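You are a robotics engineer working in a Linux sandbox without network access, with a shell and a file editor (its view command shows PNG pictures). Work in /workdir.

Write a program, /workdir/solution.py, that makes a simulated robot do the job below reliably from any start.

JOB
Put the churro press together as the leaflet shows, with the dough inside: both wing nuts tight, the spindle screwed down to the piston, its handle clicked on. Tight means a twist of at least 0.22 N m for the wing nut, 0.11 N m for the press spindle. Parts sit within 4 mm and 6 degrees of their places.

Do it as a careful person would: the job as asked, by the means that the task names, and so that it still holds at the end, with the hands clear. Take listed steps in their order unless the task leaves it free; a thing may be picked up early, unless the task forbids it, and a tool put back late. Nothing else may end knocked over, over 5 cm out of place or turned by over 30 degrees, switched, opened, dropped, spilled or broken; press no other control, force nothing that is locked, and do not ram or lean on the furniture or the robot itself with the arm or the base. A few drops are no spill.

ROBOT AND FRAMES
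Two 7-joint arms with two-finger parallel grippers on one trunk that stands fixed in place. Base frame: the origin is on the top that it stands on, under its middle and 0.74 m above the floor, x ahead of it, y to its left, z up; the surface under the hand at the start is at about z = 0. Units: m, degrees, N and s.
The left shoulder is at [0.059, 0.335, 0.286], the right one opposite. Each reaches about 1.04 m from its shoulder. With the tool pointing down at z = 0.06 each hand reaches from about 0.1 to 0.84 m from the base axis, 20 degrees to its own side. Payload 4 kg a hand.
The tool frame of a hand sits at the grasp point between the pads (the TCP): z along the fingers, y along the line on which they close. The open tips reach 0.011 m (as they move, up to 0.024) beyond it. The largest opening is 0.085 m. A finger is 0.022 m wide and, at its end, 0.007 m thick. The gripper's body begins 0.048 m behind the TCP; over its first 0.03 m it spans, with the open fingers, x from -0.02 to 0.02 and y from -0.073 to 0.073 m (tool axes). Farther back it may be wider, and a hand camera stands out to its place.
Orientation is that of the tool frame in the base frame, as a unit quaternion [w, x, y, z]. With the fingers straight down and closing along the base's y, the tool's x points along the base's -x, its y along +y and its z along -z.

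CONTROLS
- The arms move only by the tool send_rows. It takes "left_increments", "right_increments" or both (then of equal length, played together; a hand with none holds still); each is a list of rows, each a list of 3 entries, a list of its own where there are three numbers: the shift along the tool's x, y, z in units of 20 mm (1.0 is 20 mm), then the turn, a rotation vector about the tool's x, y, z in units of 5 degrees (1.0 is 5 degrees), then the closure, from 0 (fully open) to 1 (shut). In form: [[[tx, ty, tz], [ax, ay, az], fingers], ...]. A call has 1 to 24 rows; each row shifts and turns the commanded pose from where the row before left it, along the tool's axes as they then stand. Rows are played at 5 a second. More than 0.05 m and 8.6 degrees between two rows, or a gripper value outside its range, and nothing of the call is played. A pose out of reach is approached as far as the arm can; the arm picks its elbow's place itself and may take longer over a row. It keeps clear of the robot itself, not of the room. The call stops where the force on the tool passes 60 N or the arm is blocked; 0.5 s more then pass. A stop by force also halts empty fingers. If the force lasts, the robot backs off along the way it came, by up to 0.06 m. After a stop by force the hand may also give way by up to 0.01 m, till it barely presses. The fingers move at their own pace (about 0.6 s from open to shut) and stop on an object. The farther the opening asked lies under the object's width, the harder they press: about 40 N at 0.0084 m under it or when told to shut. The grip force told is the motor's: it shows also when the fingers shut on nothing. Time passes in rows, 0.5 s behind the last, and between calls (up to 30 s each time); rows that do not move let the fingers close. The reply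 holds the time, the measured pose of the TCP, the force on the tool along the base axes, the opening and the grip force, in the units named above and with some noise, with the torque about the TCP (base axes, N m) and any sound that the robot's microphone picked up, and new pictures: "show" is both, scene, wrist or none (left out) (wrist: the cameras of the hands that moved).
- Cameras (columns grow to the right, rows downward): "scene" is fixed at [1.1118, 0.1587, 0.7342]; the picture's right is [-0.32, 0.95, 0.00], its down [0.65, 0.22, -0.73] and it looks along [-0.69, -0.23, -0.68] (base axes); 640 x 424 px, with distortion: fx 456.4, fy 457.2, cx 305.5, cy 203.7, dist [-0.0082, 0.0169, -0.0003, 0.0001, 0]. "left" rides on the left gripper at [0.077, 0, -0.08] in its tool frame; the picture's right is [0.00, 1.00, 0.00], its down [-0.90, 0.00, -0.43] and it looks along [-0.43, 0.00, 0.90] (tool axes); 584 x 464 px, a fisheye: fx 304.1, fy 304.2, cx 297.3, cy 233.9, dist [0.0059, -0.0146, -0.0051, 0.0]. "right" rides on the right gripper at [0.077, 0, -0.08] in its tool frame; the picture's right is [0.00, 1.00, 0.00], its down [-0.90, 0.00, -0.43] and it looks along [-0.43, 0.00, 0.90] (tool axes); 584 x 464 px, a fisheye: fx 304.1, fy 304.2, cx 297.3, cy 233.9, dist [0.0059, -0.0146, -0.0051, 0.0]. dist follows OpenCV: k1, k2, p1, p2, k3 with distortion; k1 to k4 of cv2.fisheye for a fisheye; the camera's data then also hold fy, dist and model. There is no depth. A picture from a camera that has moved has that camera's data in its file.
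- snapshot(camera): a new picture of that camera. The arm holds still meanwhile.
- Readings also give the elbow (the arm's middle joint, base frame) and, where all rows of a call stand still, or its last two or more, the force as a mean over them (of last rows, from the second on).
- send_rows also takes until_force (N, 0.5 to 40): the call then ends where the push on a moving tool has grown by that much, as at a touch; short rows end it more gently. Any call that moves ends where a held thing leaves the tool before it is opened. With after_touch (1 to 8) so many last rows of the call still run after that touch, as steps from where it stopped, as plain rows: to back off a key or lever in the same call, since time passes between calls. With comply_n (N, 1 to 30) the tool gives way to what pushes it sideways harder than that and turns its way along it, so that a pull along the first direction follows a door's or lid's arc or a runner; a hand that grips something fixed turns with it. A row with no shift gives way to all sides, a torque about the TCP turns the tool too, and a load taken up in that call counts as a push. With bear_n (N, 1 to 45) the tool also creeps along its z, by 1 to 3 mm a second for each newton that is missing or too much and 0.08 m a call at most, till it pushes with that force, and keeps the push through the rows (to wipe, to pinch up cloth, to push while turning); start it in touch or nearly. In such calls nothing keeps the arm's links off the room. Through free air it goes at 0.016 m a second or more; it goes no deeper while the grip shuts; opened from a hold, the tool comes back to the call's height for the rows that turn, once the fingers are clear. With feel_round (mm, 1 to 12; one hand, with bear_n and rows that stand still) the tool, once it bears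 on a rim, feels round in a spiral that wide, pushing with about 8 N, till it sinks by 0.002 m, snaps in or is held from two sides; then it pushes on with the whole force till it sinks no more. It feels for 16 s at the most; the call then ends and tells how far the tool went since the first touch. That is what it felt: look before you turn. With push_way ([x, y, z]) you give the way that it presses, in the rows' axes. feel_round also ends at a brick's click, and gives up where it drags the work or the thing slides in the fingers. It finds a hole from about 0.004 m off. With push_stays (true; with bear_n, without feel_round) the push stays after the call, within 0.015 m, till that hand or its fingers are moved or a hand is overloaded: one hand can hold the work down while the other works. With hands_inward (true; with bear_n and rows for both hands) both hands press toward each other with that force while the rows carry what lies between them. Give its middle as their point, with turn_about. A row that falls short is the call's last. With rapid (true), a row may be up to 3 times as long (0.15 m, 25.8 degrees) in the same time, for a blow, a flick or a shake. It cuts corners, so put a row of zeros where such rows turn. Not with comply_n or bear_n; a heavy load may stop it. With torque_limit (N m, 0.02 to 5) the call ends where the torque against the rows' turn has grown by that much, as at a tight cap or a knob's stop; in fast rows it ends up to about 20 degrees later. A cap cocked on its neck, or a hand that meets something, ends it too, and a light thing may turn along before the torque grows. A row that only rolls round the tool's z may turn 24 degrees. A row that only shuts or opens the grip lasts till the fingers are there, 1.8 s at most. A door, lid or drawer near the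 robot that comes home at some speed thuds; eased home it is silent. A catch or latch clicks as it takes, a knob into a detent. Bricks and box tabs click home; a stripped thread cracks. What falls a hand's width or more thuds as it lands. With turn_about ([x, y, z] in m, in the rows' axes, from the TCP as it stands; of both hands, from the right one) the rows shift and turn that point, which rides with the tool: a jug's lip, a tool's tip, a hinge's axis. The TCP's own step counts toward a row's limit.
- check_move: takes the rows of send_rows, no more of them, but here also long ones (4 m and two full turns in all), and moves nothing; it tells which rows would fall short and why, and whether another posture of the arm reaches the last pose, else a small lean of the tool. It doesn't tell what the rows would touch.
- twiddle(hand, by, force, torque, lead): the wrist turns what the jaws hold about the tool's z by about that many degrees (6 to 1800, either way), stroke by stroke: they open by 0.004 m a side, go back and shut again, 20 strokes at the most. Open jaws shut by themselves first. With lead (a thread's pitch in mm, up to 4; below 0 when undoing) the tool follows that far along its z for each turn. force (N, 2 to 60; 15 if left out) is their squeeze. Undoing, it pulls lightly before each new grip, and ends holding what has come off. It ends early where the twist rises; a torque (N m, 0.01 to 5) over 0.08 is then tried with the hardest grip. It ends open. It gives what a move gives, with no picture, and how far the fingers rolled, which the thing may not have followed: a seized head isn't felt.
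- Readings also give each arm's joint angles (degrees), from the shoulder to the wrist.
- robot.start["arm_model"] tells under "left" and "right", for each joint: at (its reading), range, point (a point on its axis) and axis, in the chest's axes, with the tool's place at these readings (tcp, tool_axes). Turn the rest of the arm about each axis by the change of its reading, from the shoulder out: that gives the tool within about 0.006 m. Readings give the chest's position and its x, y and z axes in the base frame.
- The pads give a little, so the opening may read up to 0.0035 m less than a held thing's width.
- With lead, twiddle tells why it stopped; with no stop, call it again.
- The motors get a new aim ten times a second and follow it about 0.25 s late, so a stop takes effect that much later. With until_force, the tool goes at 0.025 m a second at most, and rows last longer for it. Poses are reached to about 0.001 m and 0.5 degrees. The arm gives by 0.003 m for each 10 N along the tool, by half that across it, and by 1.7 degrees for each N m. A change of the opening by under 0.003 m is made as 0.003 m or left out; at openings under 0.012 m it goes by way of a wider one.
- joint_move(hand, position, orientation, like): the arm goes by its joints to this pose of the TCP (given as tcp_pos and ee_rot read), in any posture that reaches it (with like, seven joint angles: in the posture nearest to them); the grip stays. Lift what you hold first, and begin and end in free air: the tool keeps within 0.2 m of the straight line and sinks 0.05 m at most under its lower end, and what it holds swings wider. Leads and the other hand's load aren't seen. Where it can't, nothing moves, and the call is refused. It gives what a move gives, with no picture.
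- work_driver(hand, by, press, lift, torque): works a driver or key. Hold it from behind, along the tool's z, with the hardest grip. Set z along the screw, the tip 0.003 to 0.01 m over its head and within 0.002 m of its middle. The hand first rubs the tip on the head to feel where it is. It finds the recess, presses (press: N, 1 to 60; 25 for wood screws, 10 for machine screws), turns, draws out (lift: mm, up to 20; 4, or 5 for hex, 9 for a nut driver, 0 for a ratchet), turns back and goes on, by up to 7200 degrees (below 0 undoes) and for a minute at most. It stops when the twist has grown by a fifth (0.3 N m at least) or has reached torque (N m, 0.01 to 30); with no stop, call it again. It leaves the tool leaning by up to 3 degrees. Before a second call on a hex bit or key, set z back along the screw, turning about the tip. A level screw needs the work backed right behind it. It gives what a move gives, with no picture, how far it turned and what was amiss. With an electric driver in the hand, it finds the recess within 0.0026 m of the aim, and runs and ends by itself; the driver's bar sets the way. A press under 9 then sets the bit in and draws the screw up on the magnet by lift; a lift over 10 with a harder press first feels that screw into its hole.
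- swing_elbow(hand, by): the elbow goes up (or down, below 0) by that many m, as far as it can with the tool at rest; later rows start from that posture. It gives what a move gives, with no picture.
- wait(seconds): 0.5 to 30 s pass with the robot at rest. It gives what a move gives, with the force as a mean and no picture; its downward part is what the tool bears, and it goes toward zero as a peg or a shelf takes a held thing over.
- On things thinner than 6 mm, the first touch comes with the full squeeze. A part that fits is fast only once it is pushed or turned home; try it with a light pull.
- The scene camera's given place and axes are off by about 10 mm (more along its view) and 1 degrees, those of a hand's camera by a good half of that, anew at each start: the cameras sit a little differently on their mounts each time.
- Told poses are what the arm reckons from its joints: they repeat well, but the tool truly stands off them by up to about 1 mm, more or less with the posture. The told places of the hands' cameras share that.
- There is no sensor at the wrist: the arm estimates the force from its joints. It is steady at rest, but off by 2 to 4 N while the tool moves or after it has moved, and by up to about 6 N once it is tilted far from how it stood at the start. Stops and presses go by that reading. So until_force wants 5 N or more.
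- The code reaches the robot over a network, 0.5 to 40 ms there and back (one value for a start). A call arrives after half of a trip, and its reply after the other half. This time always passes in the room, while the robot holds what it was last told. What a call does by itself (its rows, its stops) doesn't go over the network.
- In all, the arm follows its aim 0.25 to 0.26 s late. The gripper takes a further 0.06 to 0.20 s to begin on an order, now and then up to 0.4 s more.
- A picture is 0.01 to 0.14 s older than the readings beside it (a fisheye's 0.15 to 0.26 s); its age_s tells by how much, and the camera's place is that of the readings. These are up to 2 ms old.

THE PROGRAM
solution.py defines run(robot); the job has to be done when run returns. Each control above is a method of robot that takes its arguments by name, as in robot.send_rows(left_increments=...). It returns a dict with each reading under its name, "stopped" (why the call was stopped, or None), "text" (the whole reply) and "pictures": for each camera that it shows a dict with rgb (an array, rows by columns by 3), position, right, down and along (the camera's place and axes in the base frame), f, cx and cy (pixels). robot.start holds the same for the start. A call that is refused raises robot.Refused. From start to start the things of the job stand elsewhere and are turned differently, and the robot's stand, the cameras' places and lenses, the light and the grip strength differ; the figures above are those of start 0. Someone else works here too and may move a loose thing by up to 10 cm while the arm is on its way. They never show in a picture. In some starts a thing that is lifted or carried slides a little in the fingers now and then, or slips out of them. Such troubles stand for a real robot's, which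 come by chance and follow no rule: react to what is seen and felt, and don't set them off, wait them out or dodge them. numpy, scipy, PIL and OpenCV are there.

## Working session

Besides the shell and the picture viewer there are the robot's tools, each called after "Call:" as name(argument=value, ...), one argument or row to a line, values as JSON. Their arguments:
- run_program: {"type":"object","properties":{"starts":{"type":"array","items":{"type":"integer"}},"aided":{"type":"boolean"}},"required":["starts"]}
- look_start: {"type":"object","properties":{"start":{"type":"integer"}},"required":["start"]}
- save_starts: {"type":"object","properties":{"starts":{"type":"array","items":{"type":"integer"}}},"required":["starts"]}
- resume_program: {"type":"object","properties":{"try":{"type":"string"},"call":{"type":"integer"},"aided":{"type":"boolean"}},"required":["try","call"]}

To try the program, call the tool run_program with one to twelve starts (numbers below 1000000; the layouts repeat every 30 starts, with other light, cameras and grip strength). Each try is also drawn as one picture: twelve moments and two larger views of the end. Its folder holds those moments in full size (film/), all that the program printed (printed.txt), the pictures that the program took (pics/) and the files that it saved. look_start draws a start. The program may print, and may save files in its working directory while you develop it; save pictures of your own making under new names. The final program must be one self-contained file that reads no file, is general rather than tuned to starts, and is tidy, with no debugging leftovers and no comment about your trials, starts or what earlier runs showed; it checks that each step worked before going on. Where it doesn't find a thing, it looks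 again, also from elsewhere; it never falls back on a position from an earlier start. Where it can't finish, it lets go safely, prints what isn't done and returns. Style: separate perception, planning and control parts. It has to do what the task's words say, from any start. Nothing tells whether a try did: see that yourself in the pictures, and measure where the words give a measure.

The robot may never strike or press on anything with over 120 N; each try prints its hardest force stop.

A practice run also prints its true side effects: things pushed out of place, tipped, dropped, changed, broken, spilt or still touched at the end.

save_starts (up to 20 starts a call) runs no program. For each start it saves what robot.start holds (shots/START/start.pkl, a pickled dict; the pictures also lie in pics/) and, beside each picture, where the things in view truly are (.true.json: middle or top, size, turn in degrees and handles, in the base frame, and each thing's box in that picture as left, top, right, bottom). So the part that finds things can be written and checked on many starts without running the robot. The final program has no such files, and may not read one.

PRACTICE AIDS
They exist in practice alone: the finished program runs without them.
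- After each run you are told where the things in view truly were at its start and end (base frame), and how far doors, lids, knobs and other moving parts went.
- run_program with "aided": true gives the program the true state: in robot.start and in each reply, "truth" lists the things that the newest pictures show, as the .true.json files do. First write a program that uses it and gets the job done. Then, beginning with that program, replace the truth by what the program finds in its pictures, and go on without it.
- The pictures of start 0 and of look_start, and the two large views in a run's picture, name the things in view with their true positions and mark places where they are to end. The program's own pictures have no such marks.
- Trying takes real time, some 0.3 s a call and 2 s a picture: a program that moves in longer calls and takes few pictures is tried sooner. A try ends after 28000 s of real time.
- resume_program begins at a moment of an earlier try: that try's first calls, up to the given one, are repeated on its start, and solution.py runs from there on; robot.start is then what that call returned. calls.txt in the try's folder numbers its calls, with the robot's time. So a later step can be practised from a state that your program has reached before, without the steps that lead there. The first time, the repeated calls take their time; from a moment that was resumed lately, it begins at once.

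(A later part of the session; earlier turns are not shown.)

```bash
cd /workdir; cat src/3_planning.py
```

```text
# ======================================================================================================
# Planning
# ======================================================================================================

WRIST = 0.3095                    # from the TCP back to the wrist
UPPER_ARM, FOREARM = 0.4208, 0.3143
NEAREST, FARTHEST = 0.26, 0.72    # from the shoulder to the wrist
MOST_ROLL, MOST_BEND = 140, 110
LEANS = (0, 8, 16, 24, -8, -16)   # above 0 the camera rises over the part and the wrist draws away from it
OVER_LOOSE_PARTS = 0.115
OVER_EVERYTHING = 0.37
ROW_LENGTH, ROW_TURN = 0.04, 8.0
STAND_OFF = 0.05                  # from where a hand goes straight in to a fallen part
MEETING = np.array([0.45, 0, 0.45])
LETTING_GO = 12                   # mm by which a hand opens as it passes a part on or stands it up


def cheapest(options):
    """The best of these pairs of a cost and a way; no way if there is none at a finite cost."""
    return min([(np.inf, None), *options], key=itemgetter(0))


def yaw_of(tool):
    return np.degrees(np.arctan2(-tool[0, 1], tool[1, 1]))


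def straight(start, goal, pace=ROW_LENGTH, spin=0, turn_pace=ROW_TURN):
    """Poses a row apart from start to goal; spin degrees of the turn are made about the vertical."""
    rest = Rotation.from_matrix((inv(start) @ turn("z", -spin) @ goal)[:3, :3]).as_rotvec()
    way = goal[:3, 3] - start[:3, 3]
    count = int(max(1, np.ceil(norm(way) / pace - 1e-6), np.ceil((abs(spin) + np.degrees(norm(rest))) / turn_pace - 1e-6)))
    return [frame(start[:3, 3] + share * way, (turn("z", share * spin) @ start @ nudge([0, 0, 0, *share * rest]))[:3, :3])
            for share in np.arange(1, count + 1) / count]


class Reach:
    """Where one arm gets with its elbow up. Roll is the hand's turn away from the middle of its last joint."""

    def __init__(self, shoulder):
        self.shoulder = shoulder

    def to_wrist(self, tool):
        return carry(tool, (0, 0, -WRIST)) - self.shoulder

    def bearing(self, tool):
        x, y, _ = self.to_wrist(tool)
        return np.degrees(np.arctan2(y, x))

    def roll(self, tool):
        return wrap(yaw_of(tool) - self.bearing(tool) - 180)

    def bend(self, tool):
        """The angle between the forearm and the tool."""
        way = self.to_wrist(tool)
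        sag = np.arccos(np.clip((way @ way + FOREARM ** 2 - UPPER_ARM ** 2) / (2 * norm(way) * FOREARM), -1, 1))
        slope = np.arcsin(way[2] / norm(way)) - sag
        return np.degrees(np.arccos(tool[:3, 2] @ (*np.cos(slope) * way[:2] / norm(way[:2]), np.sin(slope))))

    def pointing_down(self, place, roll=0):
        return shift(*place) @ turn("z", self.bearing(shift(*place) @ DOWN) + 180 + roll) @ DOWN

    def strain(self, tool):
        """0 where the arm is at ease, infinite where it does not get."""
        stretch, roll = norm(self.to_wrist(tool)), abs(self.roll(tool))
        if not NEAREST <= stretch <= FARTHEST or roll > MOST_ROLL or self.bend(tool) > MOST_BEND:
            return np.inf
        sideways = np.degrees(np.arcsin(abs((turn("z", -self.bearing(tool)) @ tool)[1, 2])))
        return (max(0, 0.30 - stretch, stretch - 0.67) / 0.025) ** 2 + (roll / MOST_ROLL) ** 4 + (max(0, sideways - 25) / 8) ** 2

    def within(self, tool):
        """The pose itself or a near one at its height that is in reach: leaning outward if need be, then drawn in."""
        outward = turn("z", self.bearing(tool)) @ turn("y", -1) @ turn("z", -self.bearing(tool))
        for _ in range(90):
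            if self.bend(tool) <= MOST_BEND + 1:
                break
            tool = frame(tool[:3, 3], (outward @ tool)[:3, :3])
        way = self.to_wrist(tool)
        low, high = (np.sqrt(max(limit ** 2 - way[2] ** 2, 0.01)) for limit in (NEAREST - 0.005, FARTHEST + 0.005))
        return shift(*way[:2] * (np.clip(norm(way[:2]), low, high) / norm(way[:2]) - 1)) @ tool

    def way(self, start, poses):
        """These poses brought within reach, with more between those that thereby come over a row apart."""
        poses = [self.within(pose) for pose in poses]
        return [pose for pair in zip([start, *poses], poses) for pose in straight(*pair, 1.2 * ROW_LENGTH, 0, 1.05 * ROW_TURN)]

    def route(self, start, goal, carried, obstacles):
        """Up, across and down, as low as the obstacles allow. carried holds things in the tool frame."""
        spin = self.roll(goal) - self.roll(start) + wrap(self.bearing(goal) - self.bearing(start))
        if norm(goal[:2, 3] - start[:2, 3]) < 0.008 and apart(start, goal)[1] < 3:
            return self.way(start, straight(start, goal))
        hangs = start[2, 3] - carry(start, surfaces(carried))[:, 2].min()
        z = max(start[2, 3], goal[2, 3], OVER_LOOSE_PARTS + hangs)
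        while True:
            across = [self.within(pose) for pose in straight(at_height(start, z), at_height(goal, z), spin=spin)]
            if z > OVER_EVERYTHING or all(clearance(moved(carried, pose), obstacles) > 0.02 for pose in across):
                break
            z += 0.015
        return self.way(start, [*straight(start, at_height(start, z)), *across, *straight(at_height(goal, z), goal)])


def holding(part, lean):
    """The pose of the tool in the frame of the part that it holds."""
    tips = (part.tips + 11 * abs(np.sin(np.radians(lean)))) * MM
    return shift(z=tips) @ DOWN @ turn("y", lean) @ shift(z=-tip_reach(part.width * MM))


def open_gap(part):
    return (part.width + part.spread) * MM


def tightness(room):
    """0 where there is room enough, infinite where things would touch."""
    return np.inf if room < 3 * MM else (max(0, 0.016 - room) / 0.004) ** 2


def crowding(part, tool, obstacles):
    return tightness(clearance([Thing(gripper(open_gap(part)), tool)], obstacles))


@dataclass
class Plan:
    """One way of carrying a part to the stand: yaw is its heading as it is taken, way_round that on the stand."""
    cost: float
    side: str
    tool: np.ndarray
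    thing: Thing
    lean: float
    yaw: float
    way_round: float


def passing_height(part, bench):
    """The height (mm) at which the part's foot is clear of all that is on the stand."""
    return max(bench.top() / MM, part.entry) + 15


def placings(part, bench, reach, hold):
    """The cost of each way round at which the part can be put on the stand with this hold."""
    press = surfaces(bench.press().values())
    for way_round in part.ways_round:
        high, low = (bench.seat(part, height) @ turn("z", way_round) @ hold
                     for height in (passing_height(part, bench), part.release))
        cost = max(reach.strain(high), reach.strain(low))
        if cost < np.inf:
            yield cost + crowding(part, low, press), way_round


def plans(part, thing, bench, reaches):
    """The ways of carrying this thing to its place."""
    obstacles, found = surfaces([*bench.things(without=thing), *bench.arm_bases]), []
    yaws = range(0, 360, 15) if part.model.is_round else heading(thing.pose) + np.array([0, 180])
    for (side, reach), lean in product(reaches.items(), LEANS):
        hold = holding(part, lean)
        place_cost, way_round = cheapest(placings(part, bench, reach, hold))
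        for yaw in yaws if place_cost < np.inf else ():
            tool = facing(thing, yaw) @ hold
            cost = max(reach.strain(tool), reach.strain(raised(tool, 0.05)))
            if cost < np.inf:
                cost += crowding(part, tool, obstacles) + place_cost + (abs(lean) / 8) * (1 if lean > 0 else 1.6)
                found.append(Plan(cost, side, tool, thing, lean, yaw, way_round))
    return [plan for plan in found if plan.cost < np.inf]


@dataclass(eq=False)
class Grip:
    """A pose of the tool in the frame of a part, and the part's width there in mm."""
    cost: float
    hold: np.ndarray
    width: float

    @property
    def gap(self):
        return (self.width + 18) * MM


@dataclass
class Rescue:
    """One way of picking up a fallen part.

    If the grip does not do to fit it, the other hand takes it over by the hold called taking,
    or it is stood up on the table with the tool at the pose called setting.
    """
    cost: float
    side: str
    tool: np.ndarray
    grip: Grip
    taking: np.ndarray = None
    setting: np.ndarray = None


def spins(model, step):
    return [turn("z", yaw) for yaw in range(0, 360, step if model.is_round else 180)]


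@lru_cache(maxsize=16)
def pinches(part):
    """The grips on a part other than the usual ones."""
    body, found = np.vstack([surface(part.model), rims(ALL_ROUND[part.model])]), []
    for (width, x, z, way), angle, side, depth in product(PINCHES[part.model], range(0, 360, 15), (0, 180), (3, 6, 10)):
        tips = shift(x * MM, 0, z * MM) @ towards((0, 0, 0), way) @ turn("x", 90) @ turn("y", angle) @ turn("z", side)
        hold = backed(tips, tip_reach(width * MM) - depth * MM)
        if clearance([Thing(gripper((width + 4) * MM), hold)], body) > 0:
            found += [Grip(8 + (10 - depth) / 2 + 20 * (way == ALONG), spin @ hold, width) for spin in spins(part.model, 15)]
    return found


def levelled(tool, width):
    """The tool, rolled about its finger tips till they close along a level line."""
    tips = shift(z=tip_reach(width * MM))
    return tool @ tips @ turn("x", np.degrees(np.arctan2(tool[2, 1], -tool[2, 2]))) @ inv(tips)


@lru_cache(maxsize=16)
def moving_gripper(narrow, wide):
    """The hand with all the room that its fingers need to move between these openings."""
    return Model((*gripper(narrow).shapes, *jaws(wide).shapes[:6]))


def takings(part, grip, leans):
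    """The cost and hold of each way in which a second hand can take a part from one that has this grip on it."""
    giver = Thing(moving_gripper(grip.width * MM, (grip.width + LETTING_GO) * MM), grip.hold)
    for spin, lean, aside in product(spins(part.model, 30), leans, (0,) if part.model.is_round else (0, -6, 6)):
        taker = Thing(moving_gripper(part.width * MM, open_gap(part)), spin @ shift(aside * MM) @ holding(part, lean))
        room = room_between([giver], [taker])
        if room > 3 * MM:
            room = min(room, *(room_between([Thing(one.model, backed(one.pose, 0.02))], [other])
                               for one, other in ((giver, taker), (taker, giver))))
            yield tightness(room) / 2 + abs(lean) / 8 + abs(aside) / 2, taker.pose


def lowest(model, pose):
    return carry(pose, rims(model))[:, 2].min()


@lru_cache(maxsize=256)
def tippings(part, grip):
    """The cost and tool pose of the best way, if any, to hold a part on the table so that it falls upright."""
    found = []
    for way, tip in product(range(0, 360, 20), range(10, 41, 5)):
        pose = turn("y", tip) @ turn("z", way)
        tool = at_height(pose, -lowest(ALL_ROUND[part.model], pose)) @ grip.hold
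        if slant(tool) > 125 and lowest(gripper((grip.width + LETTING_GO) * MM), tool) > 4 * MM:
            found.append(((tip / 12) ** 2 + ((180 - slant(tool)) / 25) ** 2, tool))
    return sorted(found, key=itemgetter(0))[:1]


def settings(part, grip, place, reach, obstacles):
    """The cost and tool pose of each way to stand a part up at this place."""
    for (cost, tool), yaw in product(tippings(part, grip), range(0, 360, 20)):
        tool = shift(*place) @ turn("z", yaw) @ tool
        if reach.strain(tool) < np.inf:
            yield cost + reach.strain(tool) + tightness(room_on_way(grip, tool, obstacles)), tool


def room_on_way(grip, tool, obstacles):
    """The room that the open hand has as it comes straight in to this pose and shuts."""
    opened = [Thing(gripper(grip.gap), backed(tool, by)) for by in (0, STAND_OFF / 2, STAND_OFF)]
    return min(room_between(opened, obstacles), room_between([Thing(jaws(grip.width * MM), tool)], obstacles) + 6 * MM)


def fit_leans(part, bench, reach):
    """The leans of the usual hold with which this arm can put the part on the stand."""
    return [lean for lean in LEANS if cheapest(placings(part, bench, reach, holding(part, lean)))[0] < np.inf]


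def ways_up(part, pose):
    """The pose and, for a part that looks the same upside down, its reverse; but none of these standing on its head."""
    if part.model not in REVERSIBLE:
        return [pose]
    return [way for way in (pose, pose @ shift(z=part.model.height) @ turn("x", 180)) if slant(way) < 120]


def pickings(grip, pose, floor):
    """The cost and tool pose of each way to get this grip on a part that lies at this pose on a floor."""
    for tool in (pose @ grip.hold, levelled(pose @ grip.hold, grip.width)):
        tilt, roll, askew = 180 - slant(tool), np.degrees(np.arcsin(abs(tool[2, 1]))), apart(tool, pose @ grip.hold)[1]
        if tilt < 48 and askew < 26 and lowest(gripper(grip.width * MM), tool) > floor + 1.5 * MM:
            yield grip.cost + (tilt / 18) ** 2 + roll / 5 + (askew / 8) ** 2, tool


def rescues(part, pose, bench, reaches):
    """The ways of picking up a part that lies at this pose, in any attitude."""
    foot = (*carry(pose, middle_of(part.model))[:2], max(0, lowest(ALL_ROUND[part.model], pose)))
    obstacles = [*bench.obstacles(), *bench.arm_bases]
    leans = {side: fit_leans(part, bench, reach) for side, reach in reaches.items()}
    usual = [(Grip(abs(lean) / 8, spin @ holding(part, lean), part.width), lean)
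             for spin, lean in product(spins(part.model, 15), LEANS)]
    found = [(Rescue(cost + reach.strain(tool), side, tool, grip), lean)
             for grip, lean in [*usual, *((grip, None) for grip in pinches(part))]
             for cost, tool in pickings(grip, pose, foot[2])
             for side, reach in reaches.items() if lean is None or lean in leans[side]]
    kept = []
    for rescue, lean in sorted(found, key=lambda entry: entry[0].cost):
        if len(kept) == 40 or rescue.cost == np.inf:
            break
        rescue.cost += tightness(room_on_way(rescue.grip, rescue.tool, obstacles))
        if lean is None and rescue.cost < np.inf:
            cost, rescue.taking = cheapest(takings(part, rescue.grip, leans[OTHER[rescue.side]]))
            if cost == np.inf and part.model is NUT:
                cost, rescue.setting = cheapest(settings(part, rescue.grip, foot, reaches[rescue.side], obstacles))
            rescue.cost += cost
        kept += [rescue] * bool(rescue.cost < np.inf)
    return kept


def meetings(part, rescue):
    """Poses of the part at which the two hands face each other across the middle, the easiest first."""
    given, taken = rescue.grip.hold[:3, 2], rescue.taking[:3, 2]
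    across = towards(MEETING, MEETING + (0, 1 if rescue.side == "right" else -1, 0))
    own = towards(middle_of(part.model), middle_of(part.model) + given - taken)
    poses = [across @ turn("z", degrees) @ inv(own) for degrees in range(0, 360, 30)]
    return sorted(poses, key=lambda pose: pose[:3, :3] @ (given + taken) @ (-1, 0, 1) - 0.1 * (pose @ rescue.taking)[2, 0])
```

```bash
cd /workdir; cat src/4_control.py
```

```text
# ======================================================================================================
# Arm control
# ======================================================================================================

class Link:
    """The line to the robot, with its newest readings and all that it has heard."""

    def __init__(self, robot):
        self.robot, self.readings, self.sounds = robot, robot.start, []

    def call(self, control, **arguments):
        try:
            reply = getattr(self.robot, control)(**arguments)
        except self.robot.Refused as refusal:
            raise Refusal(f"{control} was refused: {refusal}") from None
        if "left_tcp_pos" in reply:
            self.readings = reply
        self.sounds += [line for line in reply["text"].splitlines() if line.startswith("heard")]
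        return reply


class Arm:
    """One arm with its gripper and camera. aim is the pose it was last told, load what it holds, in the tool frame."""

    def __init__(self, link, side):
        self.link, self.side = link, side
        start = link.readings
        chest = frame(start["chest position"], np.transpose(start["chest axes"]))
        self.reach = Reach(carry(chest, start["arm_model"][side]["point"][1]))
        self.camera = Camera(start["pictures"][side])
        self.aim, self.gap, self.load = self.pose, FULL_GAP, None

    def reading(self, name):
        return self.link.readings[f"{self.side}_{name}"]

    @property
    def pose(self):
        return frame(self.reading("tcp_pos"), Rotation.from_quat(np.roll(self.reading("ee_rot"), -1)).as_matrix())

    @property
    def held(self):
        """A list of what it holds, in the base frame."""
        return moved([self.load], self.pose) if self.load else []

    @property
    def hand(self):
        return Thing(gripper(self.reading("finger_gap")), self.pose)

    def view(self, picture):
        return View(picture, self.camera, Thing(jaws(self.reading("finger_gap")), self.pose))

    def look(self):
        return self.view(self.link.call("snapshot", camera=self.side)["pictures"][self.side])

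    def rows(self, poses):
        closure = float(np.clip(1 - self.gap / FULL_GAP, 0, 1))
        steps = [inv(before) @ after for before, after in zip([self.aim, *poses], poses)]
        return {f"{self.side}_increments": [
            [(step[:3, 3] / 0.02).tolist(), (Rotation.from_matrix(step[:3, :3]).as_rotvec(degrees=True) / 5).tolist(), closure]
            for step in steps]}

    def play(self, poses, **options):
        """Sends the tool through these poses, one a row. Gives the reason if it was stopped."""
        for first in range(0, len(poses), 24):
            batch = poses[first:first + 24]
            stopped = self.link.call("send_rows", **self.rows(batch), **options)["stopped"]
            way = batch[-1][:3, 3] - self.aim[:3, 3]
            if not stopped and not options and apart(self.pose, batch[-1])[0] > 0.02:
                stopped = f"the {self.side} hand fell short"
            if not stopped:
                self.aim = batch[-1]
            elif "row's line" in stopped and norm(way) > 0:
                self.aim = shift(*way * ((self.pose[:3, 3] - self.aim[:3, 3]) @ way) / (way @ way)) @ self.aim
            else:
                self.aim = self.pose
            self.check_load(stopped)
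            if stopped:
                return stopped
        return None

    def check_load(self, stopped):
        if self.load and ("left the tool" in (stopped or "") or self.reading("finger_gap") < 2 * MM):
            self.lose_load()

    def lose_load(self):
        lost, self.load = self.held[0], None
        raise Slipped(lost)

    def can_follow(self, poses):
        some = poses[::-int(np.ceil(len(poses) / 24))][::-1]
        return "fall short" not in self.link.call("check_move", **self.rows(some))["text"]

    def rest(self, rows=2):
        self.play([self.aim] * rows)

    def follow(self, poses):
        """Moves through free air and comes to rest."""
        stopped = self.play([*poses, poses[-1], poses[-1]])
        if stopped:
            raise Setback(stopped)
        distance, angle = apart(self.pose, poses[-1])
        if distance > 6 * MM or angle > 3:
            self.aim = self.pose
            raise Setback(f"the {self.side} hand fell short by {distance / MM:.0f} mm and {angle:.0f} degrees")

    def move(self, goal):
        self.follow(straight(self.aim, goal, 0.03))

    def route(self, goal, obstacles):
        carried = [Thing(gripper(self.reading("finger_gap") if self.load else self.gap), np.eye(4))]
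        return self.reach.route(self.aim, goal, carried + [self.load] * bool(self.load), surfaces(obstacles))

    def lower(self, goal, force):
        """Goes slowly to the goal. Tells whether it touched something before."""
        return bool(self.play([*straight(self.aim, goal, 4 * MM), goal], until_force=force))

    def reach_in(self, goal):
        """Goes slowly to where the open fingers stand round a part."""
        if self.lower(goal, 8) and (inv(self.pose) @ goal)[2, 3] > 2.5 * MM:
            raise Setback("the fingers met something on their way in")

    def press(self, force, rows, **options):
        """Pushes straight down with this force for some rows."""
        stopped = self.play([self.aim] * rows, bear_n=force, push_way=(-self.aim[2, :3]).tolist(), **options)
        if not stopped:
            self.aim = raised(self.pose, -max(0, self.reading("contact_force")[2]) / 1500)

    def go_by_joints(self, goal, like):
        orientation = np.roll(Rotation.from_matrix(goal[:3, :3]).as_quat(), 1)
        stopped = self.link.call("joint_move", hand=self.side, position=goal[:3, 3].tolist(),
                                 orientation=orientation.tolist(), like=list(like))["stopped"]
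        self.aim = self.pose if stopped else goal
        self.check_load(stopped)

    def rise(self, by):
        """Draws straight up out of contact, then tells the arm its pose anew, which is in doubt after a touch."""
        self.play(self.reach.way(self.aim, straight(self.aim, raised(self.aim, by), 0.015)))
        self.go_by_joints(self.pose, self.reading("joint angles"))

    def raise_elbow(self):
        self.link.call("swing_elbow", hand=self.side, by=0.2)

    def set_fingers(self, gap):
        """Opens or shuts the fingers and gives the opening they come to."""
        self.gap = gap
        for _ in range(3):
            if not self.play([self.aim]):
                break
        return self.reading("finger_gap")

    def grip(self, part, width=None):
        """Shuts the fingers on the part; on a soft one only as far as it takes to feel it."""
        if not part.squeeze:
            gap = self.set_fingers(0) / MM
            if not -4 < gap - (width or part.width) < 2:
                raise Setback(f"the fingers closed to {gap:.1f} mm")
            return
        for tighter in (0, 1.3, 2.6):
            self.set_fingers((part.squeeze - tighter) * MM)
            self.rest()
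            if self.reading("grasp_force") > 1.5:
                return
            self.set_fingers(open_gap(part))
        raise Setback("the fingers feel nothing")

    def let_go(self, gap):
        self.load = None
        self.set_fingers(gap)

    def twist(self):
        """The torque against a clockwise turn, read at rest."""
        self.rest(1)
        return self.reading("torque")[2]
```

```bash
cd /workdir; sed -n 1,300p src/2_perception.py
```

```text
# ======================================================================================================
# Perception
# ======================================================================================================

# Each colour is a range of brightness, of red over green and of yellow over blue (logarithms, the table is 0).
COLOURS = {
    "red": ((-3, 0.3), (0.3, 3), (-0.1, 1.2)),
    "brass": ((-2.5, 0.6), (0, 0.6), (0.38, 5)),
    "cream": ((-1.0, 0.7), (0, 0.2), (0.11, 0.45)),
    "pale": ((-0.75, 0.8), (-0.12, 0.05), (-0.17, -0.02)),
    "black": ((-4, -0.75), (-0.4, 0.15), (-0.4, 0.15)),
    "tray": ((-1.0, 0), (-0.3, -0.08), (-0.38, -0.14)),
}
GOOD_FIT = 0.55
SURE_FIT = 0.68
FEWEST_POINTS = 18
TILE = 0.035    # how far from a spot a fallen part is looked for

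# How far a fit may move a thing along and turn it about its own axes (m, radians).
ON_TABLE = np.array([0.006, 0.006, 0.0015, 0.004, 0.004, 0.15])
ON_PRESS = np.array([0.004, 0.004, 0.001, 0.004, 0.004, 0.05])
IN_HAND = np.array([0.002, 0.002, 0.0004, 0.004, 0.006, 0.02])
UNCALIBRATED = np.array([0.012, 0.012, 0.015, 0.04, 0.04, 0.1])
LOOSELY = np.array([0.006, 0.006, 0.006, 0.08, 0.08, 0.2])
TUMBLED = np.array([0.008, 0.008, 0.008, 0.15, 0.15, 0.15])
MOUNT = np.array([0.006, 0.006, 0.006, 0.012, 0.012, 0.012])


class Camera:
    """What is learnt about one camera: the colour of the table in its pictures and how it sits on its mount."""

    def __init__(self, picture):
        pixels = np.log(picture["rgb"][::4, ::4].reshape(-1, 3) + 1.0)
        light = pixels.mean(1)
        pixels = pixels[(light >= np.percentile(light, 75)) & (light <= np.percentile(light, 97))]
        warmth = pixels[:, 0] - pixels[:, 2]
        low, high = np.percentile(warmth, [45, 90])
        self.white = np.exp(np.median(pixels[(warmth >= low) & (warmth <= high)], 0))
        self.mount = np.eye(4)


class View:
    """One picture, with the hand that shows in it."""

    def __init__(self, picture, camera, hand=None):
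        self.picture, self.camera, self.hand = picture, camera, hand
        self.told = frame(picture["position"], np.stack([picture[k] for k in ("right", "down", "along")], 1))
        self.image = ((picture["rgb"] + 1.0) / camera.white).astype(np.float32)

    @property
    def eye(self):
        return (self.told @ self.camera.mount)[:3, 3]

    def project(self, points, mount=None):
        lens, k = self.picture, self.picture["dist"]
        pose = self.told @ (self.camera.mount if mount is None else mount)
        x, y, z = np.moveaxis(carry(inv(pose), points), -1, 0)
        if lens["model"] == "fisheye":
            radius = np.maximum(np.hypot(x, y), 1e-9)
            angle = np.arctan2(radius, z)
            scale = angle * np.polyval([*k[::-1], 1], angle ** 2) / radius
        else:
            z = np.maximum(z, 1e-3)
            scale = np.polyval([k[4], k[1], k[0], 1], np.minimum((x * x + y * y) / (z * z), 2)) / z
        return np.stack([lens["cx"] + lens["f"] * x * scale, lens["cy"] + lens["fy"] * y * scale], -1)

    def frames(self, pixels):
        size = np.array(self.image.shape[1::-1])
        return (np.abs(pixels - size / 2) < size / 2 - 6).all(-1) & (norm(pixels - size / 2, axis=-1) < 0.55 * size[0])

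    def shows(self, points, others=()):
        """Which points lie in the picture with neither the hand nor another thing before them."""
        free = self.frames(self.project(points))
        for thing in [*others, self.hand] if self.hand else others:
            free &= ~hides(thing, points, self.eye, 0.7 * MM)
        return free

    def sample(self, pixels, image=None):
        pixels = np.clip(pixels, -50, 2000).astype(np.float32)
        return cv2.remap(self.image if image is None else image, pixels[..., 0], pixels[..., 1], cv2.INTER_LINEAR,
                         borderMode=cv2.BORDER_REPLICATE)

    def top_view(self, grid, plane):
        """The picture as it would look from straight above this plane if everything in it lay on the plane."""
        pixels = self.project(carry(plane, np.dstack([grid, np.zeros(grid.shape[:2])])))
        inside = self.frames(pixels)
        step = np.median(norm(np.diff(pixels, axis=0), axis=2)[inside[1:]]) if inside[1:].any() else 1
        return self.sample(pixels, cv2.GaussianBlur(self.image, (0, 0), max(0.5, 0.4 * step))), inside


def hides(thing, points, eye, grow):
    to_own = inv(thing.pose)
    start = carry(to_own, points)
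    way = carry(to_own, eye) - start
    return np.any([shape.stops(start, way, grow) for shape in thing.model.shapes], 0)


def has_colour(image, colour):
    """1 where the image has that colour, else 0. "busy" is the restless look of knurled steel."""
    if colour == "busy":
        grey = image.mean(-1)
        mean, square = cv2.blur(grey, (5, 5)), cv2.blur(grey * grey, (5, 5))
        return ((square - mean * mean > (0.1 * mean) ** 2) & (image[..., 0] < 1.25 * image[..., 2])).astype(np.float32)
    red, green, blue = np.moveaxis(np.log(np.maximum(image, 1e-3)), -1, 0)
    values = ((red + green + blue) / 3, red - green, (red + green) / 2 - blue)
    return np.all([(v > low) & (v < high) for v, (low, high) in zip(values, COLOURS[colour])], 0).astype(np.float32)


def square_grid(centre, radius, step):
    line_up = np.arange(-round(radius / step), round(radius / step) + 1) * step
    return np.stack(np.meshgrid(centre[0] + line_up, centre[1] + line_up, indexing="ij"), -1)


def edge_directions(image):
    """The direction of the edge at each pixel as cosine and sine of twice its angle, faded where it is weak."""
    along_x, along_y = (cv2.Sobel(np.sqrt(image), cv2.CV_32F, dx, dy) / 8 for dx, dy in ((0, 1), (1, 0)))
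    xx, yy, xy = (along_x ** 2).sum(2), (along_y ** 2).sum(2), (along_x * along_y).sum(2)
    strength = xx + yy + 0.03 ** 2
    return (xx - yy) / strength, 2 * xy / strength


def propose(model, view, centre, radius, z, count, yaws=range(0, 180, 4)):
    """The likeliest upright poses within a square, from the model's level edges and colours."""
    step = max(1.5 * MM, 0.012 * max(norm(shape.lines("t")[0][0][0, :2]) for shape in model.shapes) * 2.2)
    rim = int(norm(rims(model)[:, :2], axis=1).max() / step) + 12
    grid = square_grid(centre, radius + rim * step, step)
    size = len(grid) - 2 * rim
    edges, paints = [], []
    for shape in model.shapes:
        lines = shape.lines([letter for letter in shape.edges if letter in "tb"])
        if lines or shape.colour:
            image, inside = view.top_view(grid, shift(z=z + shape.top))
            cosine, sine = (channel * inside for channel in edge_directions(image))
            edges += [(cosine, sine, point, tangent) for points, tangents in lines
                      for point, tangent in zip(points[::2], tangents[::2])]
            if shape.colour:
                paint = has_colour(image, shape.colour) * inside
                paints += [(paint, point) for point in shape.face()]
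    best, best_yaw = np.full((size, size), -np.inf), np.zeros((size, size))
    for yaw in [0] if model.is_round else yaws:
        spin = turn("z", yaw)[:2, :2]

        def window(channel, point):
            i, j = rim + np.rint(spin @ point[:2] / step).astype(int)
            return channel[i:i + size, j:j + size]

        score = np.zeros((size, size), np.float32)
        for cosine, sine, point, tangent in edges:
            angle = 2 * (np.arctan2(tangent[1], tangent[0]) + np.radians(yaw))
            score -= window(cosine, point) * float(np.cos(angle) / len(edges))
            score -= window(sine, point) * float(np.sin(angle) / len(edges))
        for paint, point in paints:
            score += window(paint, point) / len(paints)
        best_yaw[score > best] = yaw
        best = np.maximum(best, score)
    poses, near = [], int(0.012 / step)
    for _ in range(count):
        i, j = np.unravel_index(np.argmax(best), best.shape)
        poses.append(shift(*grid[rim + i, rim + j], z) @ turn("z", best_yaw[i, j]))
        best[max(0, i - near):i + near + 1, max(0, j - near):j + near + 1] = -np.inf
    return poses


@dataclass
class Trace:
    """Points of a model's outline and the edges of one picture that they are paired with."""
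    view: View
    points: np.ndarray
    pixels: np.ndarray
    normals: np.ndarray
    weights: np.ndarray

    def misses(self, pose, mount=None):
        return ((self.view.project(carry(pose, self.points), mount) - self.pixels) * self.normals).sum(1)

    def hits(self, pose):
        return (np.abs(self.misses(pose)) < 1.1) * np.minimum(1, 3 * self.weights)


def near_edges(model, eye):
    """Points and tangents along the edges that the model does not itself hide from an eye in its own frame."""
    lines = [found for shape in model.shapes for found in shape.lines(shape.edges, eye)]
    points, tangents = (np.vstack(column) for column in zip(*lines))
    seen = ~hides(Thing(model, np.eye(4)), points, eye, -0.3 * MM)
    return points[seen], tangents[seen]


def outline(thing, view, others):
    """The points of the thing's outline that the view shows, in its own frame, their pixels and normals there."""
    points, tangents = near_edges(thing.model, carry(inv(thing.pose), view.eye))
    world = carry(thing.pose, points)
    seen = view.shows(world, others)
    pixels = view.project(world[seen])
    along = view.project(carry(thing.pose, points + 1e-4 * tangents)[seen]) - pixels
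    return points[seen], pixels, along[:, ::-1] * (-1, 1) / (norm(along, axis=1, keepdims=True) + 1e-12)


def edge_peaks(view, pixels, normals, span):
    """Steps across an outline and, for each of its points, how sure it is that an edge lies at each step."""
    steps = np.arange(-span - 2, span + 2.01, 0.25)
    across, along = pixels[:, None] + normals[:, None] * steps[:, None], normals[:, None, ::-1] * (1, -1)
    profile = sum(view.sample(across + k * along) for k in (-1, 0, 1)) / 3
    slope = 4 * norm(gaussian_filter1d(profile, 2.8, axis=1, order=1), axis=2)
    slope /= np.sqrt(gaussian_filter1d(profile.mean(2), 8, axis=1))
    peak = (slope >= np.roll(slope, 1, 1)) & (slope > np.roll(slope, -1, 1)) & (np.abs(steps) <= span)
    excess = np.maximum(slope - 0.02, 0)
    return steps, peak * excess / (excess + 0.04)


def trace(thing, view, others, span=2):
    """Pairs each visible point of the thing's outline with an edge within span pixels."""
    points, pixels, normals = outline(thing, view, others)
    if len(points) == 0:
        return Trace(view, points, pixels, normals, np.zeros(0))
    steps, peaks = edge_peaks(view, pixels, normals, span)
    pick = np.argmax(peaks * np.exp(-0.85 * (steps / span) ** 2), 1)
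    return Trace(view, points, pixels + normals * steps[pick, None], normals, peaks[np.arange(len(points)), pick])


def sweep(thing, view, others, slack):
    """Tries all shifts and headings within the slack and gives the one that puts most of the outline on edges."""
    points, pixels, normals = outline(thing, view, others)
    if len(points) == 0:
        return np.zeros(6)
    found = Trace(view, points, pixels, normals, None)
    rates = np.stack([found.misses(thing.pose @ nudge(1e-5 * unit)) / 1e-5 for unit in np.eye(6)])
    travel = np.sqrt((rates ** 2).mean(1)) * slack
    span = min(np.ceil(np.abs(rates.T * slack).sum(1).max()), 40)
    steps, peaks = edge_peaks(view, pixels, normals, span)
    best, rows = np.zeros(6), np.arange(len(points))
    counts = np.clip(np.rint(travel / 0.8), 0, (9, 9, 3, 0, 0, 3)).astype(int)
    reach = slack * (counts > 0)
    for _ in range(2):
        pace = reach / np.maximum(counts, 1)
        blur = max(0.7, 0.5 * (pace * travel / np.maximum(slack, 1e-9)).max())
        merit = gaussian_filter1d(peaks, 4 * blur, axis=1) * 10 * blur
        tries = np.stack(np.meshgrid(*(np.arange(-n, n + 1) for n in counts)), -1).reshape(-1, 6) * pace + best
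        index = np.clip(np.rint((tries @ rates - steps[0]) * 4), 0, len(steps) - 1).astype(int)
        score = np.minimum(merit, 1)[rows, index].mean(1) - 0.03 * ((tries / np.maximum(slack, 1e-9)) ** 2).sum(1)
        best, reach, counts = tries[np.argmax(score)], pace * 1.5, np.minimum(counts, 3)
    return best


def solve(misses, weights, slack, values, tolerance):
    """Robust least squares; slack tells how far each value is expected to stray from zero.

    Neighbouring edge points share their errors, so together they count only as a few dozen would.
    """
    for _ in range(3):
        miss = misses(values)
        slope = np.stack([(misses(values + 1e-5 * unit) - miss) / 1e-5 for unit in np.eye(len(values))], 1)
        trust = weights / (1 + (miss / tolerance) ** 2) * 400 / max(len(miss), 40)
        firmness = 1 / np.maximum(slack, 1e-6) ** 2
        values = values - np.linalg.solve(slope.T * trust @ slope + np.diag(firmness),
                                          slope.T * trust @ miss + firmness * values)
    return values


def quality(thing, view, others):
    """From 0 to 1: how much of the outline lies on edges."""
    found = trace(thing, view, others)
    return found.hits(thing.pose).mean() if len(found.points) >= FEWEST_POINTS else 0.0


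def likeness(thing, view, others):
    """From 0.2 to 1: how much of the thing's faces has its colour."""
    shares = []
    for shape in thing.model.shapes:
        if shape.colour in COLOURS:
            face = carry(thing.pose, shape.face())
            face = face[view.shows(face, others) & ~hides(thing, face, view.eye, -0.3 * MM)]
            if len(face):
                shares += list(has_colour(view.sample(view.project(face)[None]), shape.colour)[0])
    return min(1, 0.2 + np.mean(shares)) if shares else 1


def fit(thing, view, others, slack):
    """The thing, moved so that its outline lies on the picture's edges."""
    slack = slack * [1, 1, 1, 1, 1, not thing.model.is_round]
    values = sweep(thing, view, others, slack)
    for _ in range(2):
        found = trace(Thing(thing.model, thing.pose @ nudge(values)), view, others)
        if len(found.points) < FEWEST_POINTS:
            return Thing(thing.model, thing.pose)
        values = solve(lambda v: found.misses(thing.pose @ nudge(v)), found.weights, slack / 2, values, 0.6)
    moved = Thing(thing.model, thing.pose @ nudge(values))
    moved.worth = quality(moved, view, others)
    return moved


def share_shown(thing, view, others):
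    """How much of the thing's top the view shows."""
    tops = [points for shape in thing.model.shapes if shape.edges for points, _ in shape.lines("t")]
    return view.shows(carry(thing.pose, np.vstack(tops)), others).mean()


def on_tray(thing, view, others):
    """From 0.2 to 1: how much the ground round the thing looks like a tray."""
```

```bash
cd /workdir; sed -n 301,600p src/2_perception.py
```

```text
    ring = carry(thing.pose, circle(0, 0, 0, norm(rims(thing.model)[:, :2], axis=1).max() + 0.012)[0])
    ring = ring[view.shows(ring, [thing, *others])]
    return min(1, 0.2 + 1.5 * has_colour(view.sample(view.project(ring)[None]), "tray").mean()) if len(ring) else 0.2


def search(model, view, centre, radius, others):
    """Things of this model that stand upright on a tray near the centre."""
    fits = [fit(Thing(model, pose), view, others, ON_TABLE) for pose in propose(model, view, centre, radius, TRAY_FLOOR, 3)]
    for thing in fits:
        thing.worth *= likeness(thing, view, others) * on_tray(thing, view, others)
    return [thing for thing in fits if thing.worth > GOOD_FIT and share_shown(thing, view, others) > 0.6]


def patches(views, colour, centre, radius):
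    """Middles and areas of the patches of one colour on the table, the largest first."""
    step = 5 * MM
    grid = square_grid(centre, radius, step)
    votes, seen = 0, 0
    for view in views:
        image, inside = view.top_view(grid, shift(z=TRAY_FLOOR))
        if view.hand:
            inside &= ~hides(view.hand, np.insert(grid.reshape(-1, 2), 2, 0, 1), view.eye, 0).reshape(inside.shape)
        votes, seen = votes + has_colour(image, colour) * inside, seen + inside
    mask = cv2.morphologyEx((votes > 0.45 * seen).astype(np.uint8), cv2.MORPH_OPEN, np.ones((3, 3)))
    _, _, stats, middles = cv2.connectedComponentsWithStats(mask)
    found = [(grid[0, 0] + step * middle[::-1], area * step ** 2) for middle, area in zip(middles[1:], stats[1:, 4])]
    return sorted(found, key=lambda patch: -patch[1])


def calibrate(camera, sightings, bench):
    """Finds the camera's mount from pictures of the stand that were taken with the hand turned differently.

    Each sighting is a view and the stand as fitted to that view alone. Gives the stand and the worst quality.
    """
    guess = bench.stand.pose
    stands = [Thing(STAND, facing(stand, heading(guess))) for _, stand in sightings]
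    views = [view for view, _ in sightings]
    slack, values = np.r_[0.02, 0.02, 0.0005, 0.002, 0.002, 0.1, MOUNT], np.zeros(12)
    traces = [trace(stand, view, bench.parts_on(stand)) for view, stand in zip(views, stands)]
    for tolerance in (20, 3, 0.7, 0.5, 0.5):
        values = solve(lambda v: np.concatenate([t.misses(guess @ nudge(v[:6]), nudge(v[6:])) for t in traces]),
                       4 * np.concatenate([t.weights for t in traces]), slack, values, tolerance)
        stand, camera.mount = Thing(STAND, guess @ nudge(values[:6])), nudge(values[6:])
        if tolerance < 3:
            traces = [trace(stand, view, bench.parts_on(stand)) for view in views]
    return stand, min(quality(stand, view, bench.parts_on(stand)) for view in views)


def lengths(points, eye):
    """How much of an outline (mm) each of its points stands for; lines that the eye sees close together count once."""
    distances = norm(points - eye, axis=1, keepdims=True)
    rays = (points - eye) / distances
    return 5.5 / np.exp((rays @ rays.T - 1) * (distances / (2.2 * MM)) ** 2).sum(1)


def aspects(model):
    """Turns about its middle that bring each side of the model to the top."""
    for polar in range(0, 181, 12):
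        count = 1 if model.is_round else max(1, round(14 * np.sin(np.radians(polar))))
        yield from (turn("x", polar) @ turn("z", 180 * k / count) @ shift(*-middle_of(model)) for k in range(count))


def propose_fallen(model, view, spot):
    """For each attitude of a model that lies on the level of the spot, its score and its likeliest pose."""
    size, colour = np.ptp(rims(model), axis=0), model.shapes[0].colour
    sight = towards(spot + (0, 0, size.min() / 2), view.eye)
    distance, step = norm(view.eye - sight[:3, 3]), max(1 * MM, size.max() / 70)
    rim = int(0.8 * norm(size) / step)
    image, inside = view.top_view(square_grid((0, 0), TILE + rim * step, step), sight)
    width = len(image) - 2 * rim
    edges = np.float32(edge_directions(image)) * inside
    edges = gaussian_filter(edges, (0, 1, 1)) - 0.7 * gaussian_filter(edges, (0, 3, 3))
    paint = has_colour(image, colour) * inside if colour else np.zeros(inside.shape, np.float32)
    windows = sliding_window_view(np.array([*edges, paint]), (width, width), axis=(1, 2))
    spins = [turn("z", yaw) for yaw in np.linspace(0, 360, int(np.clip(700 * size.max(), 36, 90)), endpoint=False)]
    for aspect in aspects(model):
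        eye = carry(inv(aspect), (0, 0, distance))
        points, tangents = near_edges(model, eye)
        weights = lengths(points, eye)
        for pose in (spin @ aspect for spin in spins):
            height = -(carry(pose, rims(model)) @ sight[2, :3]).min()
            if height > max(size.min() / 2 + 0.02, size[2] / 2 + 0.012):
                continue
            rise = (height - size.min() / 2) / sight[2, 2]

            def cells(own):
                seen = carry(pose, own)
                return seen[:, :2] * (distance / (distance - rise - seen[:, 2:]) / step)

            def under(own):
                return np.clip(np.rint(cells(own)).astype(int) + rim, 0, 2 * rim).T

            along = cells(points + 1e-4 * tangents) - cells(points)
            angle = 2 * np.arctan2(along[:, 1], along[:, 0])
            wanted = np.float32([np.cos(angle), np.sin(angle)] * weights / -weights.sum())
            score = (np.tensordot(wanted, windows[(slice(2), *under(points))]) - 0.05) * np.sqrt(weights.sum())
            score *= 0.5 + windows[(2, *under(core(model)))].mean(0)
            cell = np.unravel_index(np.argmax(score), score.shape)
            offset = (np.array(cell) - width // 2) * step * (distance - rise) / distance
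            if score[cell] > 0:
                yield score[cell], sight @ nudge([*offset, rise, offset[1] / distance, -offset[0] / distance, 0]) @ pose


def distinct(model, scored, count):
    """The best poses of these, leaving out those that are much like a better one."""
    def alike(between):
        return norm(between[:3, 3]) < 0.008 and slant(between) < 20 and (model.is_round or abs(wrap(2 * heading(between))) < 40)

    poses = []
    for _, pose in sorted(scored, key=lambda entry: -entry[0]):
        if len(poses) < count and not any(alike(inv(pose) @ other) for other in poses):
            poses.append(pose)
    return poses


def fit_to_all(model, pose, views, others):
    """Moves a model in all six ways till its outline lies on the edges of all these views. Gives a score and the thing."""
    slack = TUMBLED * [1, 1, 1, 1, 1, not model.is_round]
    traces = [trace(fit(Thing(model, pose), view, others, TUMBLED), view, others) for view in views]
    values = np.zeros(6)
    for tolerance in (4, 1, 0.6, 0.6):
        values = solve(lambda v: np.concatenate([t.misses(pose @ nudge(v)) for t in traces]),
                       np.concatenate([t.weights for t in traces]), slack, values, tolerance)
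        thing = Thing(model, pose @ nudge(values))
        traces = [trace(thing, view, others) for view in views]
    hits = np.concatenate([t.hits(thing.pose) for t in traces])
    weights = np.concatenate([lengths(carry(thing.pose, t.points), t.view.eye) for t in traces])
    if len(hits) > 2 * FEWEST_POINTS:
        thing.worth = np.average(hits, weights=weights)
    return (thing.worth - 0.35) * weights.sum(), thing


def polish(model, pose, views, others):
    """As fit_to_all, but it also tries the model tilted a little each way."""
    best = fit_to_all(model, pose, views, others)
    for _ in range(2):
        tilted = [best[1].pose @ turn(axis, degrees) for axis in "xy" for degrees in (-7, 7)]
        best = max(best, *(fit_to_all(model, pose, views, others) for pose in tilted), key=lambda entry: entry[0])
    return best


def fit_pinched(thing, tool, views, others):
    """A part in another hand, which may have swivelled between the pads. It is left as it is if no fit is good."""
    model, pads = ALL_ROUND[thing.model], tool @ shift(z=0.012)
    fits = [fit_to_all(model, pads @ turn("y", degrees) @ inv(pads) @ thing.pose, views, others) for degrees in (0, -15, 15, -30, 30)]
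    found = polish(model, max(fits, key=lambda entry: entry[0])[1].pose, views, others)[1]
    return found if found.worth > GOOD_FIT else thing


def is_plausible(thing, views, others):
    """Whether a fallen thing is above the table and outside the others, shows well enough and has its colour."""
    points, colour = carry(thing.pose, core(thing.model)), thing.model.shapes[0].colour
    if carry(thing.pose, rims(thing.model))[:, 2].min() < -6 * MM or clearance(others, points) < -1 * MM:
        return False
    shown = np.concatenate([view.shows(points, others) for view in views])
    if colour not in COLOURS or shown.mean() < 0.4:
        return shown.mean() >= 0.4
    return np.concatenate([has_colour(view.sample(view.project(points)[None]), colour)[0] for view in views])[shown].mean() > 0.4


def search_fallen(model, views, spots, others):
    """The thing of this model that lies in any attitude near one of these spots, or None."""
    poses = [pose for view in views for pose in distinct(
        model, [entry for spot in spots for entry in propose_fallen(model, view, spot)], 8 + len(spots))]
    fits = [fit_to_all(model, pose, views, others) for pose in poses]
    poses = distinct(model, [(score, thing.pose) for score, thing in fits if is_plausible(thing, views, others)], 3)
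    fits = [polish(model, pose, views, others) for pose in poses]
    return max((entry for entry in fits if entry[1].worth > GOOD_FIT and is_plausible(entry[1], views, others)),
               key=lambda entry: entry[0], default=(0, None))[1]


def align(view, stand):
    """Shifts the scene camera so that it sees the stand where that is."""
    view.camera.mount = np.eye(4)
    seen = propose(STAND, view, stand.place, 0.06, 0, 1)[0]
    view.camera.mount = inv(view.told) @ shift(*stand.place - seen[:3, 3]) @ view.told


def find_leaflet(views):
    """The leaflet as the clearest of these pictures of the scene shows it."""
    found = [(Thing(LEAFLET, propose(LEAFLET, view, (0.3, 0), 0.45, 0, 1, range(0, 360, 3))[0]), view) for view in views]
    return max(found, key=lambda entry: likeness(*entry, ()))[0]


def novelties(before, now, known):
    """Places on the table where the scene camera sees something that it did not see before and that is not known."""
    grid, plane = square_grid((0.45, 0), 0.6, 3 * MM), shift(z=0.015)
    (old, inside), (new, _) = before.top_view(grid, plane), now.top_view(grid, plane)
    old, new = (np.log(cv2.GaussianBlur(image, (0, 0), 0.8) + 0.05) for image in (old, new))
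    change = norm(new - old - np.median((new - old)[inside], 0), axis=2)
    old_relief, new_relief = (norm(image - cv2.GaussianBlur(image, (0, 0), 8), axis=2) for image in (old, new))
    points = np.insert(grid.reshape(-1, 2), 2, plane[2, 3], 1)
    inside &= ~np.any([hides(thing, points, now.eye, 0.012) for thing in known], 0).reshape(inside.shape)
    fresh = np.clip(np.minimum(change, new_relief) - 0.06, 0, 0.15) * inside * (new_relief > old_relief)
    fresh, places = cv2.GaussianBlur(fresh, (0, 0), 5), []
    while len(places) < 5 and fresh.max() > 0.01:
        places.append(grid[np.unravel_index(np.argmax(fresh), fresh.shape)])
        fresh[norm(grid - places[-1], axis=2) < 0.06] = 0
    return places


class Bench:
    """What is known of the things on the table."""

    def __init__(self, shoulders):
        self.arm_bases = [Thing(ARM_BASE, shift(*shoulder[:2])) for shoulder in shoulders]
        self.fixtures = {}
        self.stand = None
        self.trays = []
        self.loose = []
        self.fitted = {}

    def parts_on(self, stand):
        """The fitted parts as they would lie on this stand."""
        pose = facing(stand, heading(self.stand.pose))
        return [Thing(part.model, pose @ on_stand) for part, on_stand in self.fitted.items()]

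    def press(self):
        """The stand and the parts on it, by name."""
        return {"stand": self.stand, **dict(zip((part.name for part in self.fitted), self.parts_on(self.stand)))}

    def things(self, without=None):
        return [thing for thing in [*self.press().values(), *self.loose] if thing is not without]

    def obstacles(self):
        return [*self.things(), *self.fixtures.values()]

    def top(self):
        return surfaces(self.press().values())[:, 2].max()

    def resting_places(self):
        """Points on and around the press where a fallen part may have come to rest."""
        low = np.insert(square_grid((0, 0), 2 * TILE, 2 * TILE).reshape(-1, 2), 2, 0.008, 1)
        high = [(x * MM, 0, z) for x in (-STUD, 0, STUD) for z in np.arange(0.065, self.top(), 0.03)]
        return carry(self.stand.pose, [*low, *high])

    def seat(self, part, height):
        """Where the part's foot lies at this height (mm) on the stand, centred on what guides it."""
        guide = self.press()[part.guide].pose
        centre = self.stand.pose if part.guide == "stand" else shift(*guide[:2, 3] - self.stand.place[:2]) @ self.stand.pose
        return centre @ shift(part.x * MM, 0, height * MM)

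    def see_stand(self, view, held=()):
        """Brings the stand's pose up to date. Tells whether the view showed it."""
        def fitted(pose):
            stand = Thing(STAND, at_height(upright(facing(Thing(STAND, pose), heading(self.stand.pose))), 0))
            return fit(stand, view, [*self.parts_on(stand), *held], ON_PRESS)

        stand = fitted(self.stand.pose)
        if stand.worth < 0.7:
            stand = max(stand, *map(fitted, propose(STAND, view, self.stand.place, 0.12, 0, 2)), key=lambda s: s.worth)
        if stand.worth > GOOD_FIT:
            self.stand = stand
        return stand.worth > GOOD_FIT

    def see_part(self, part, view, slack, held=()):
        """Fits a part that is on the stand."""
        press = self.press()
        thing = press.pop(part.name)
        return fit(thing, view, [*press.values(), *held], slack)

    def still_there(self, views, but):
        """The press and those loose parts, but for one kind, that these views show where they were."""
        press = list(self.press().values())
        return press + [thing for thing in self.loose if thing.model is not but
                        and any(fit(thing, view, press, ON_TABLE / 3).worth > SURE_FIT for view in views)]

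    def survey(self, view, centre, radius):
        """Brings the loose parts near the centre up to date."""
        wanted = [part.model for part in PARTS if part not in self.fitted]
        press = list(self.press().values())
        unseen = [thing for thing in self.loose
                  if np.abs(thing.place[:2] - centre[:2]).max() > radius or share_shown(thing, view, press) < 0.8]
        found = [thing for model in dict.fromkeys(wanted) for thing in search(model, view, centre, radius, press)]
        self.loose = []
        for thing in sorted(found + unseen, key=lambda t: 0.05 * (t in unseen) - t.worth):
            if thing.model in wanted and clearance([thing], surfaces(self.things())) > -1 * MM:
                wanted.remove(thing.model)
                self.loose.append(thing)
```

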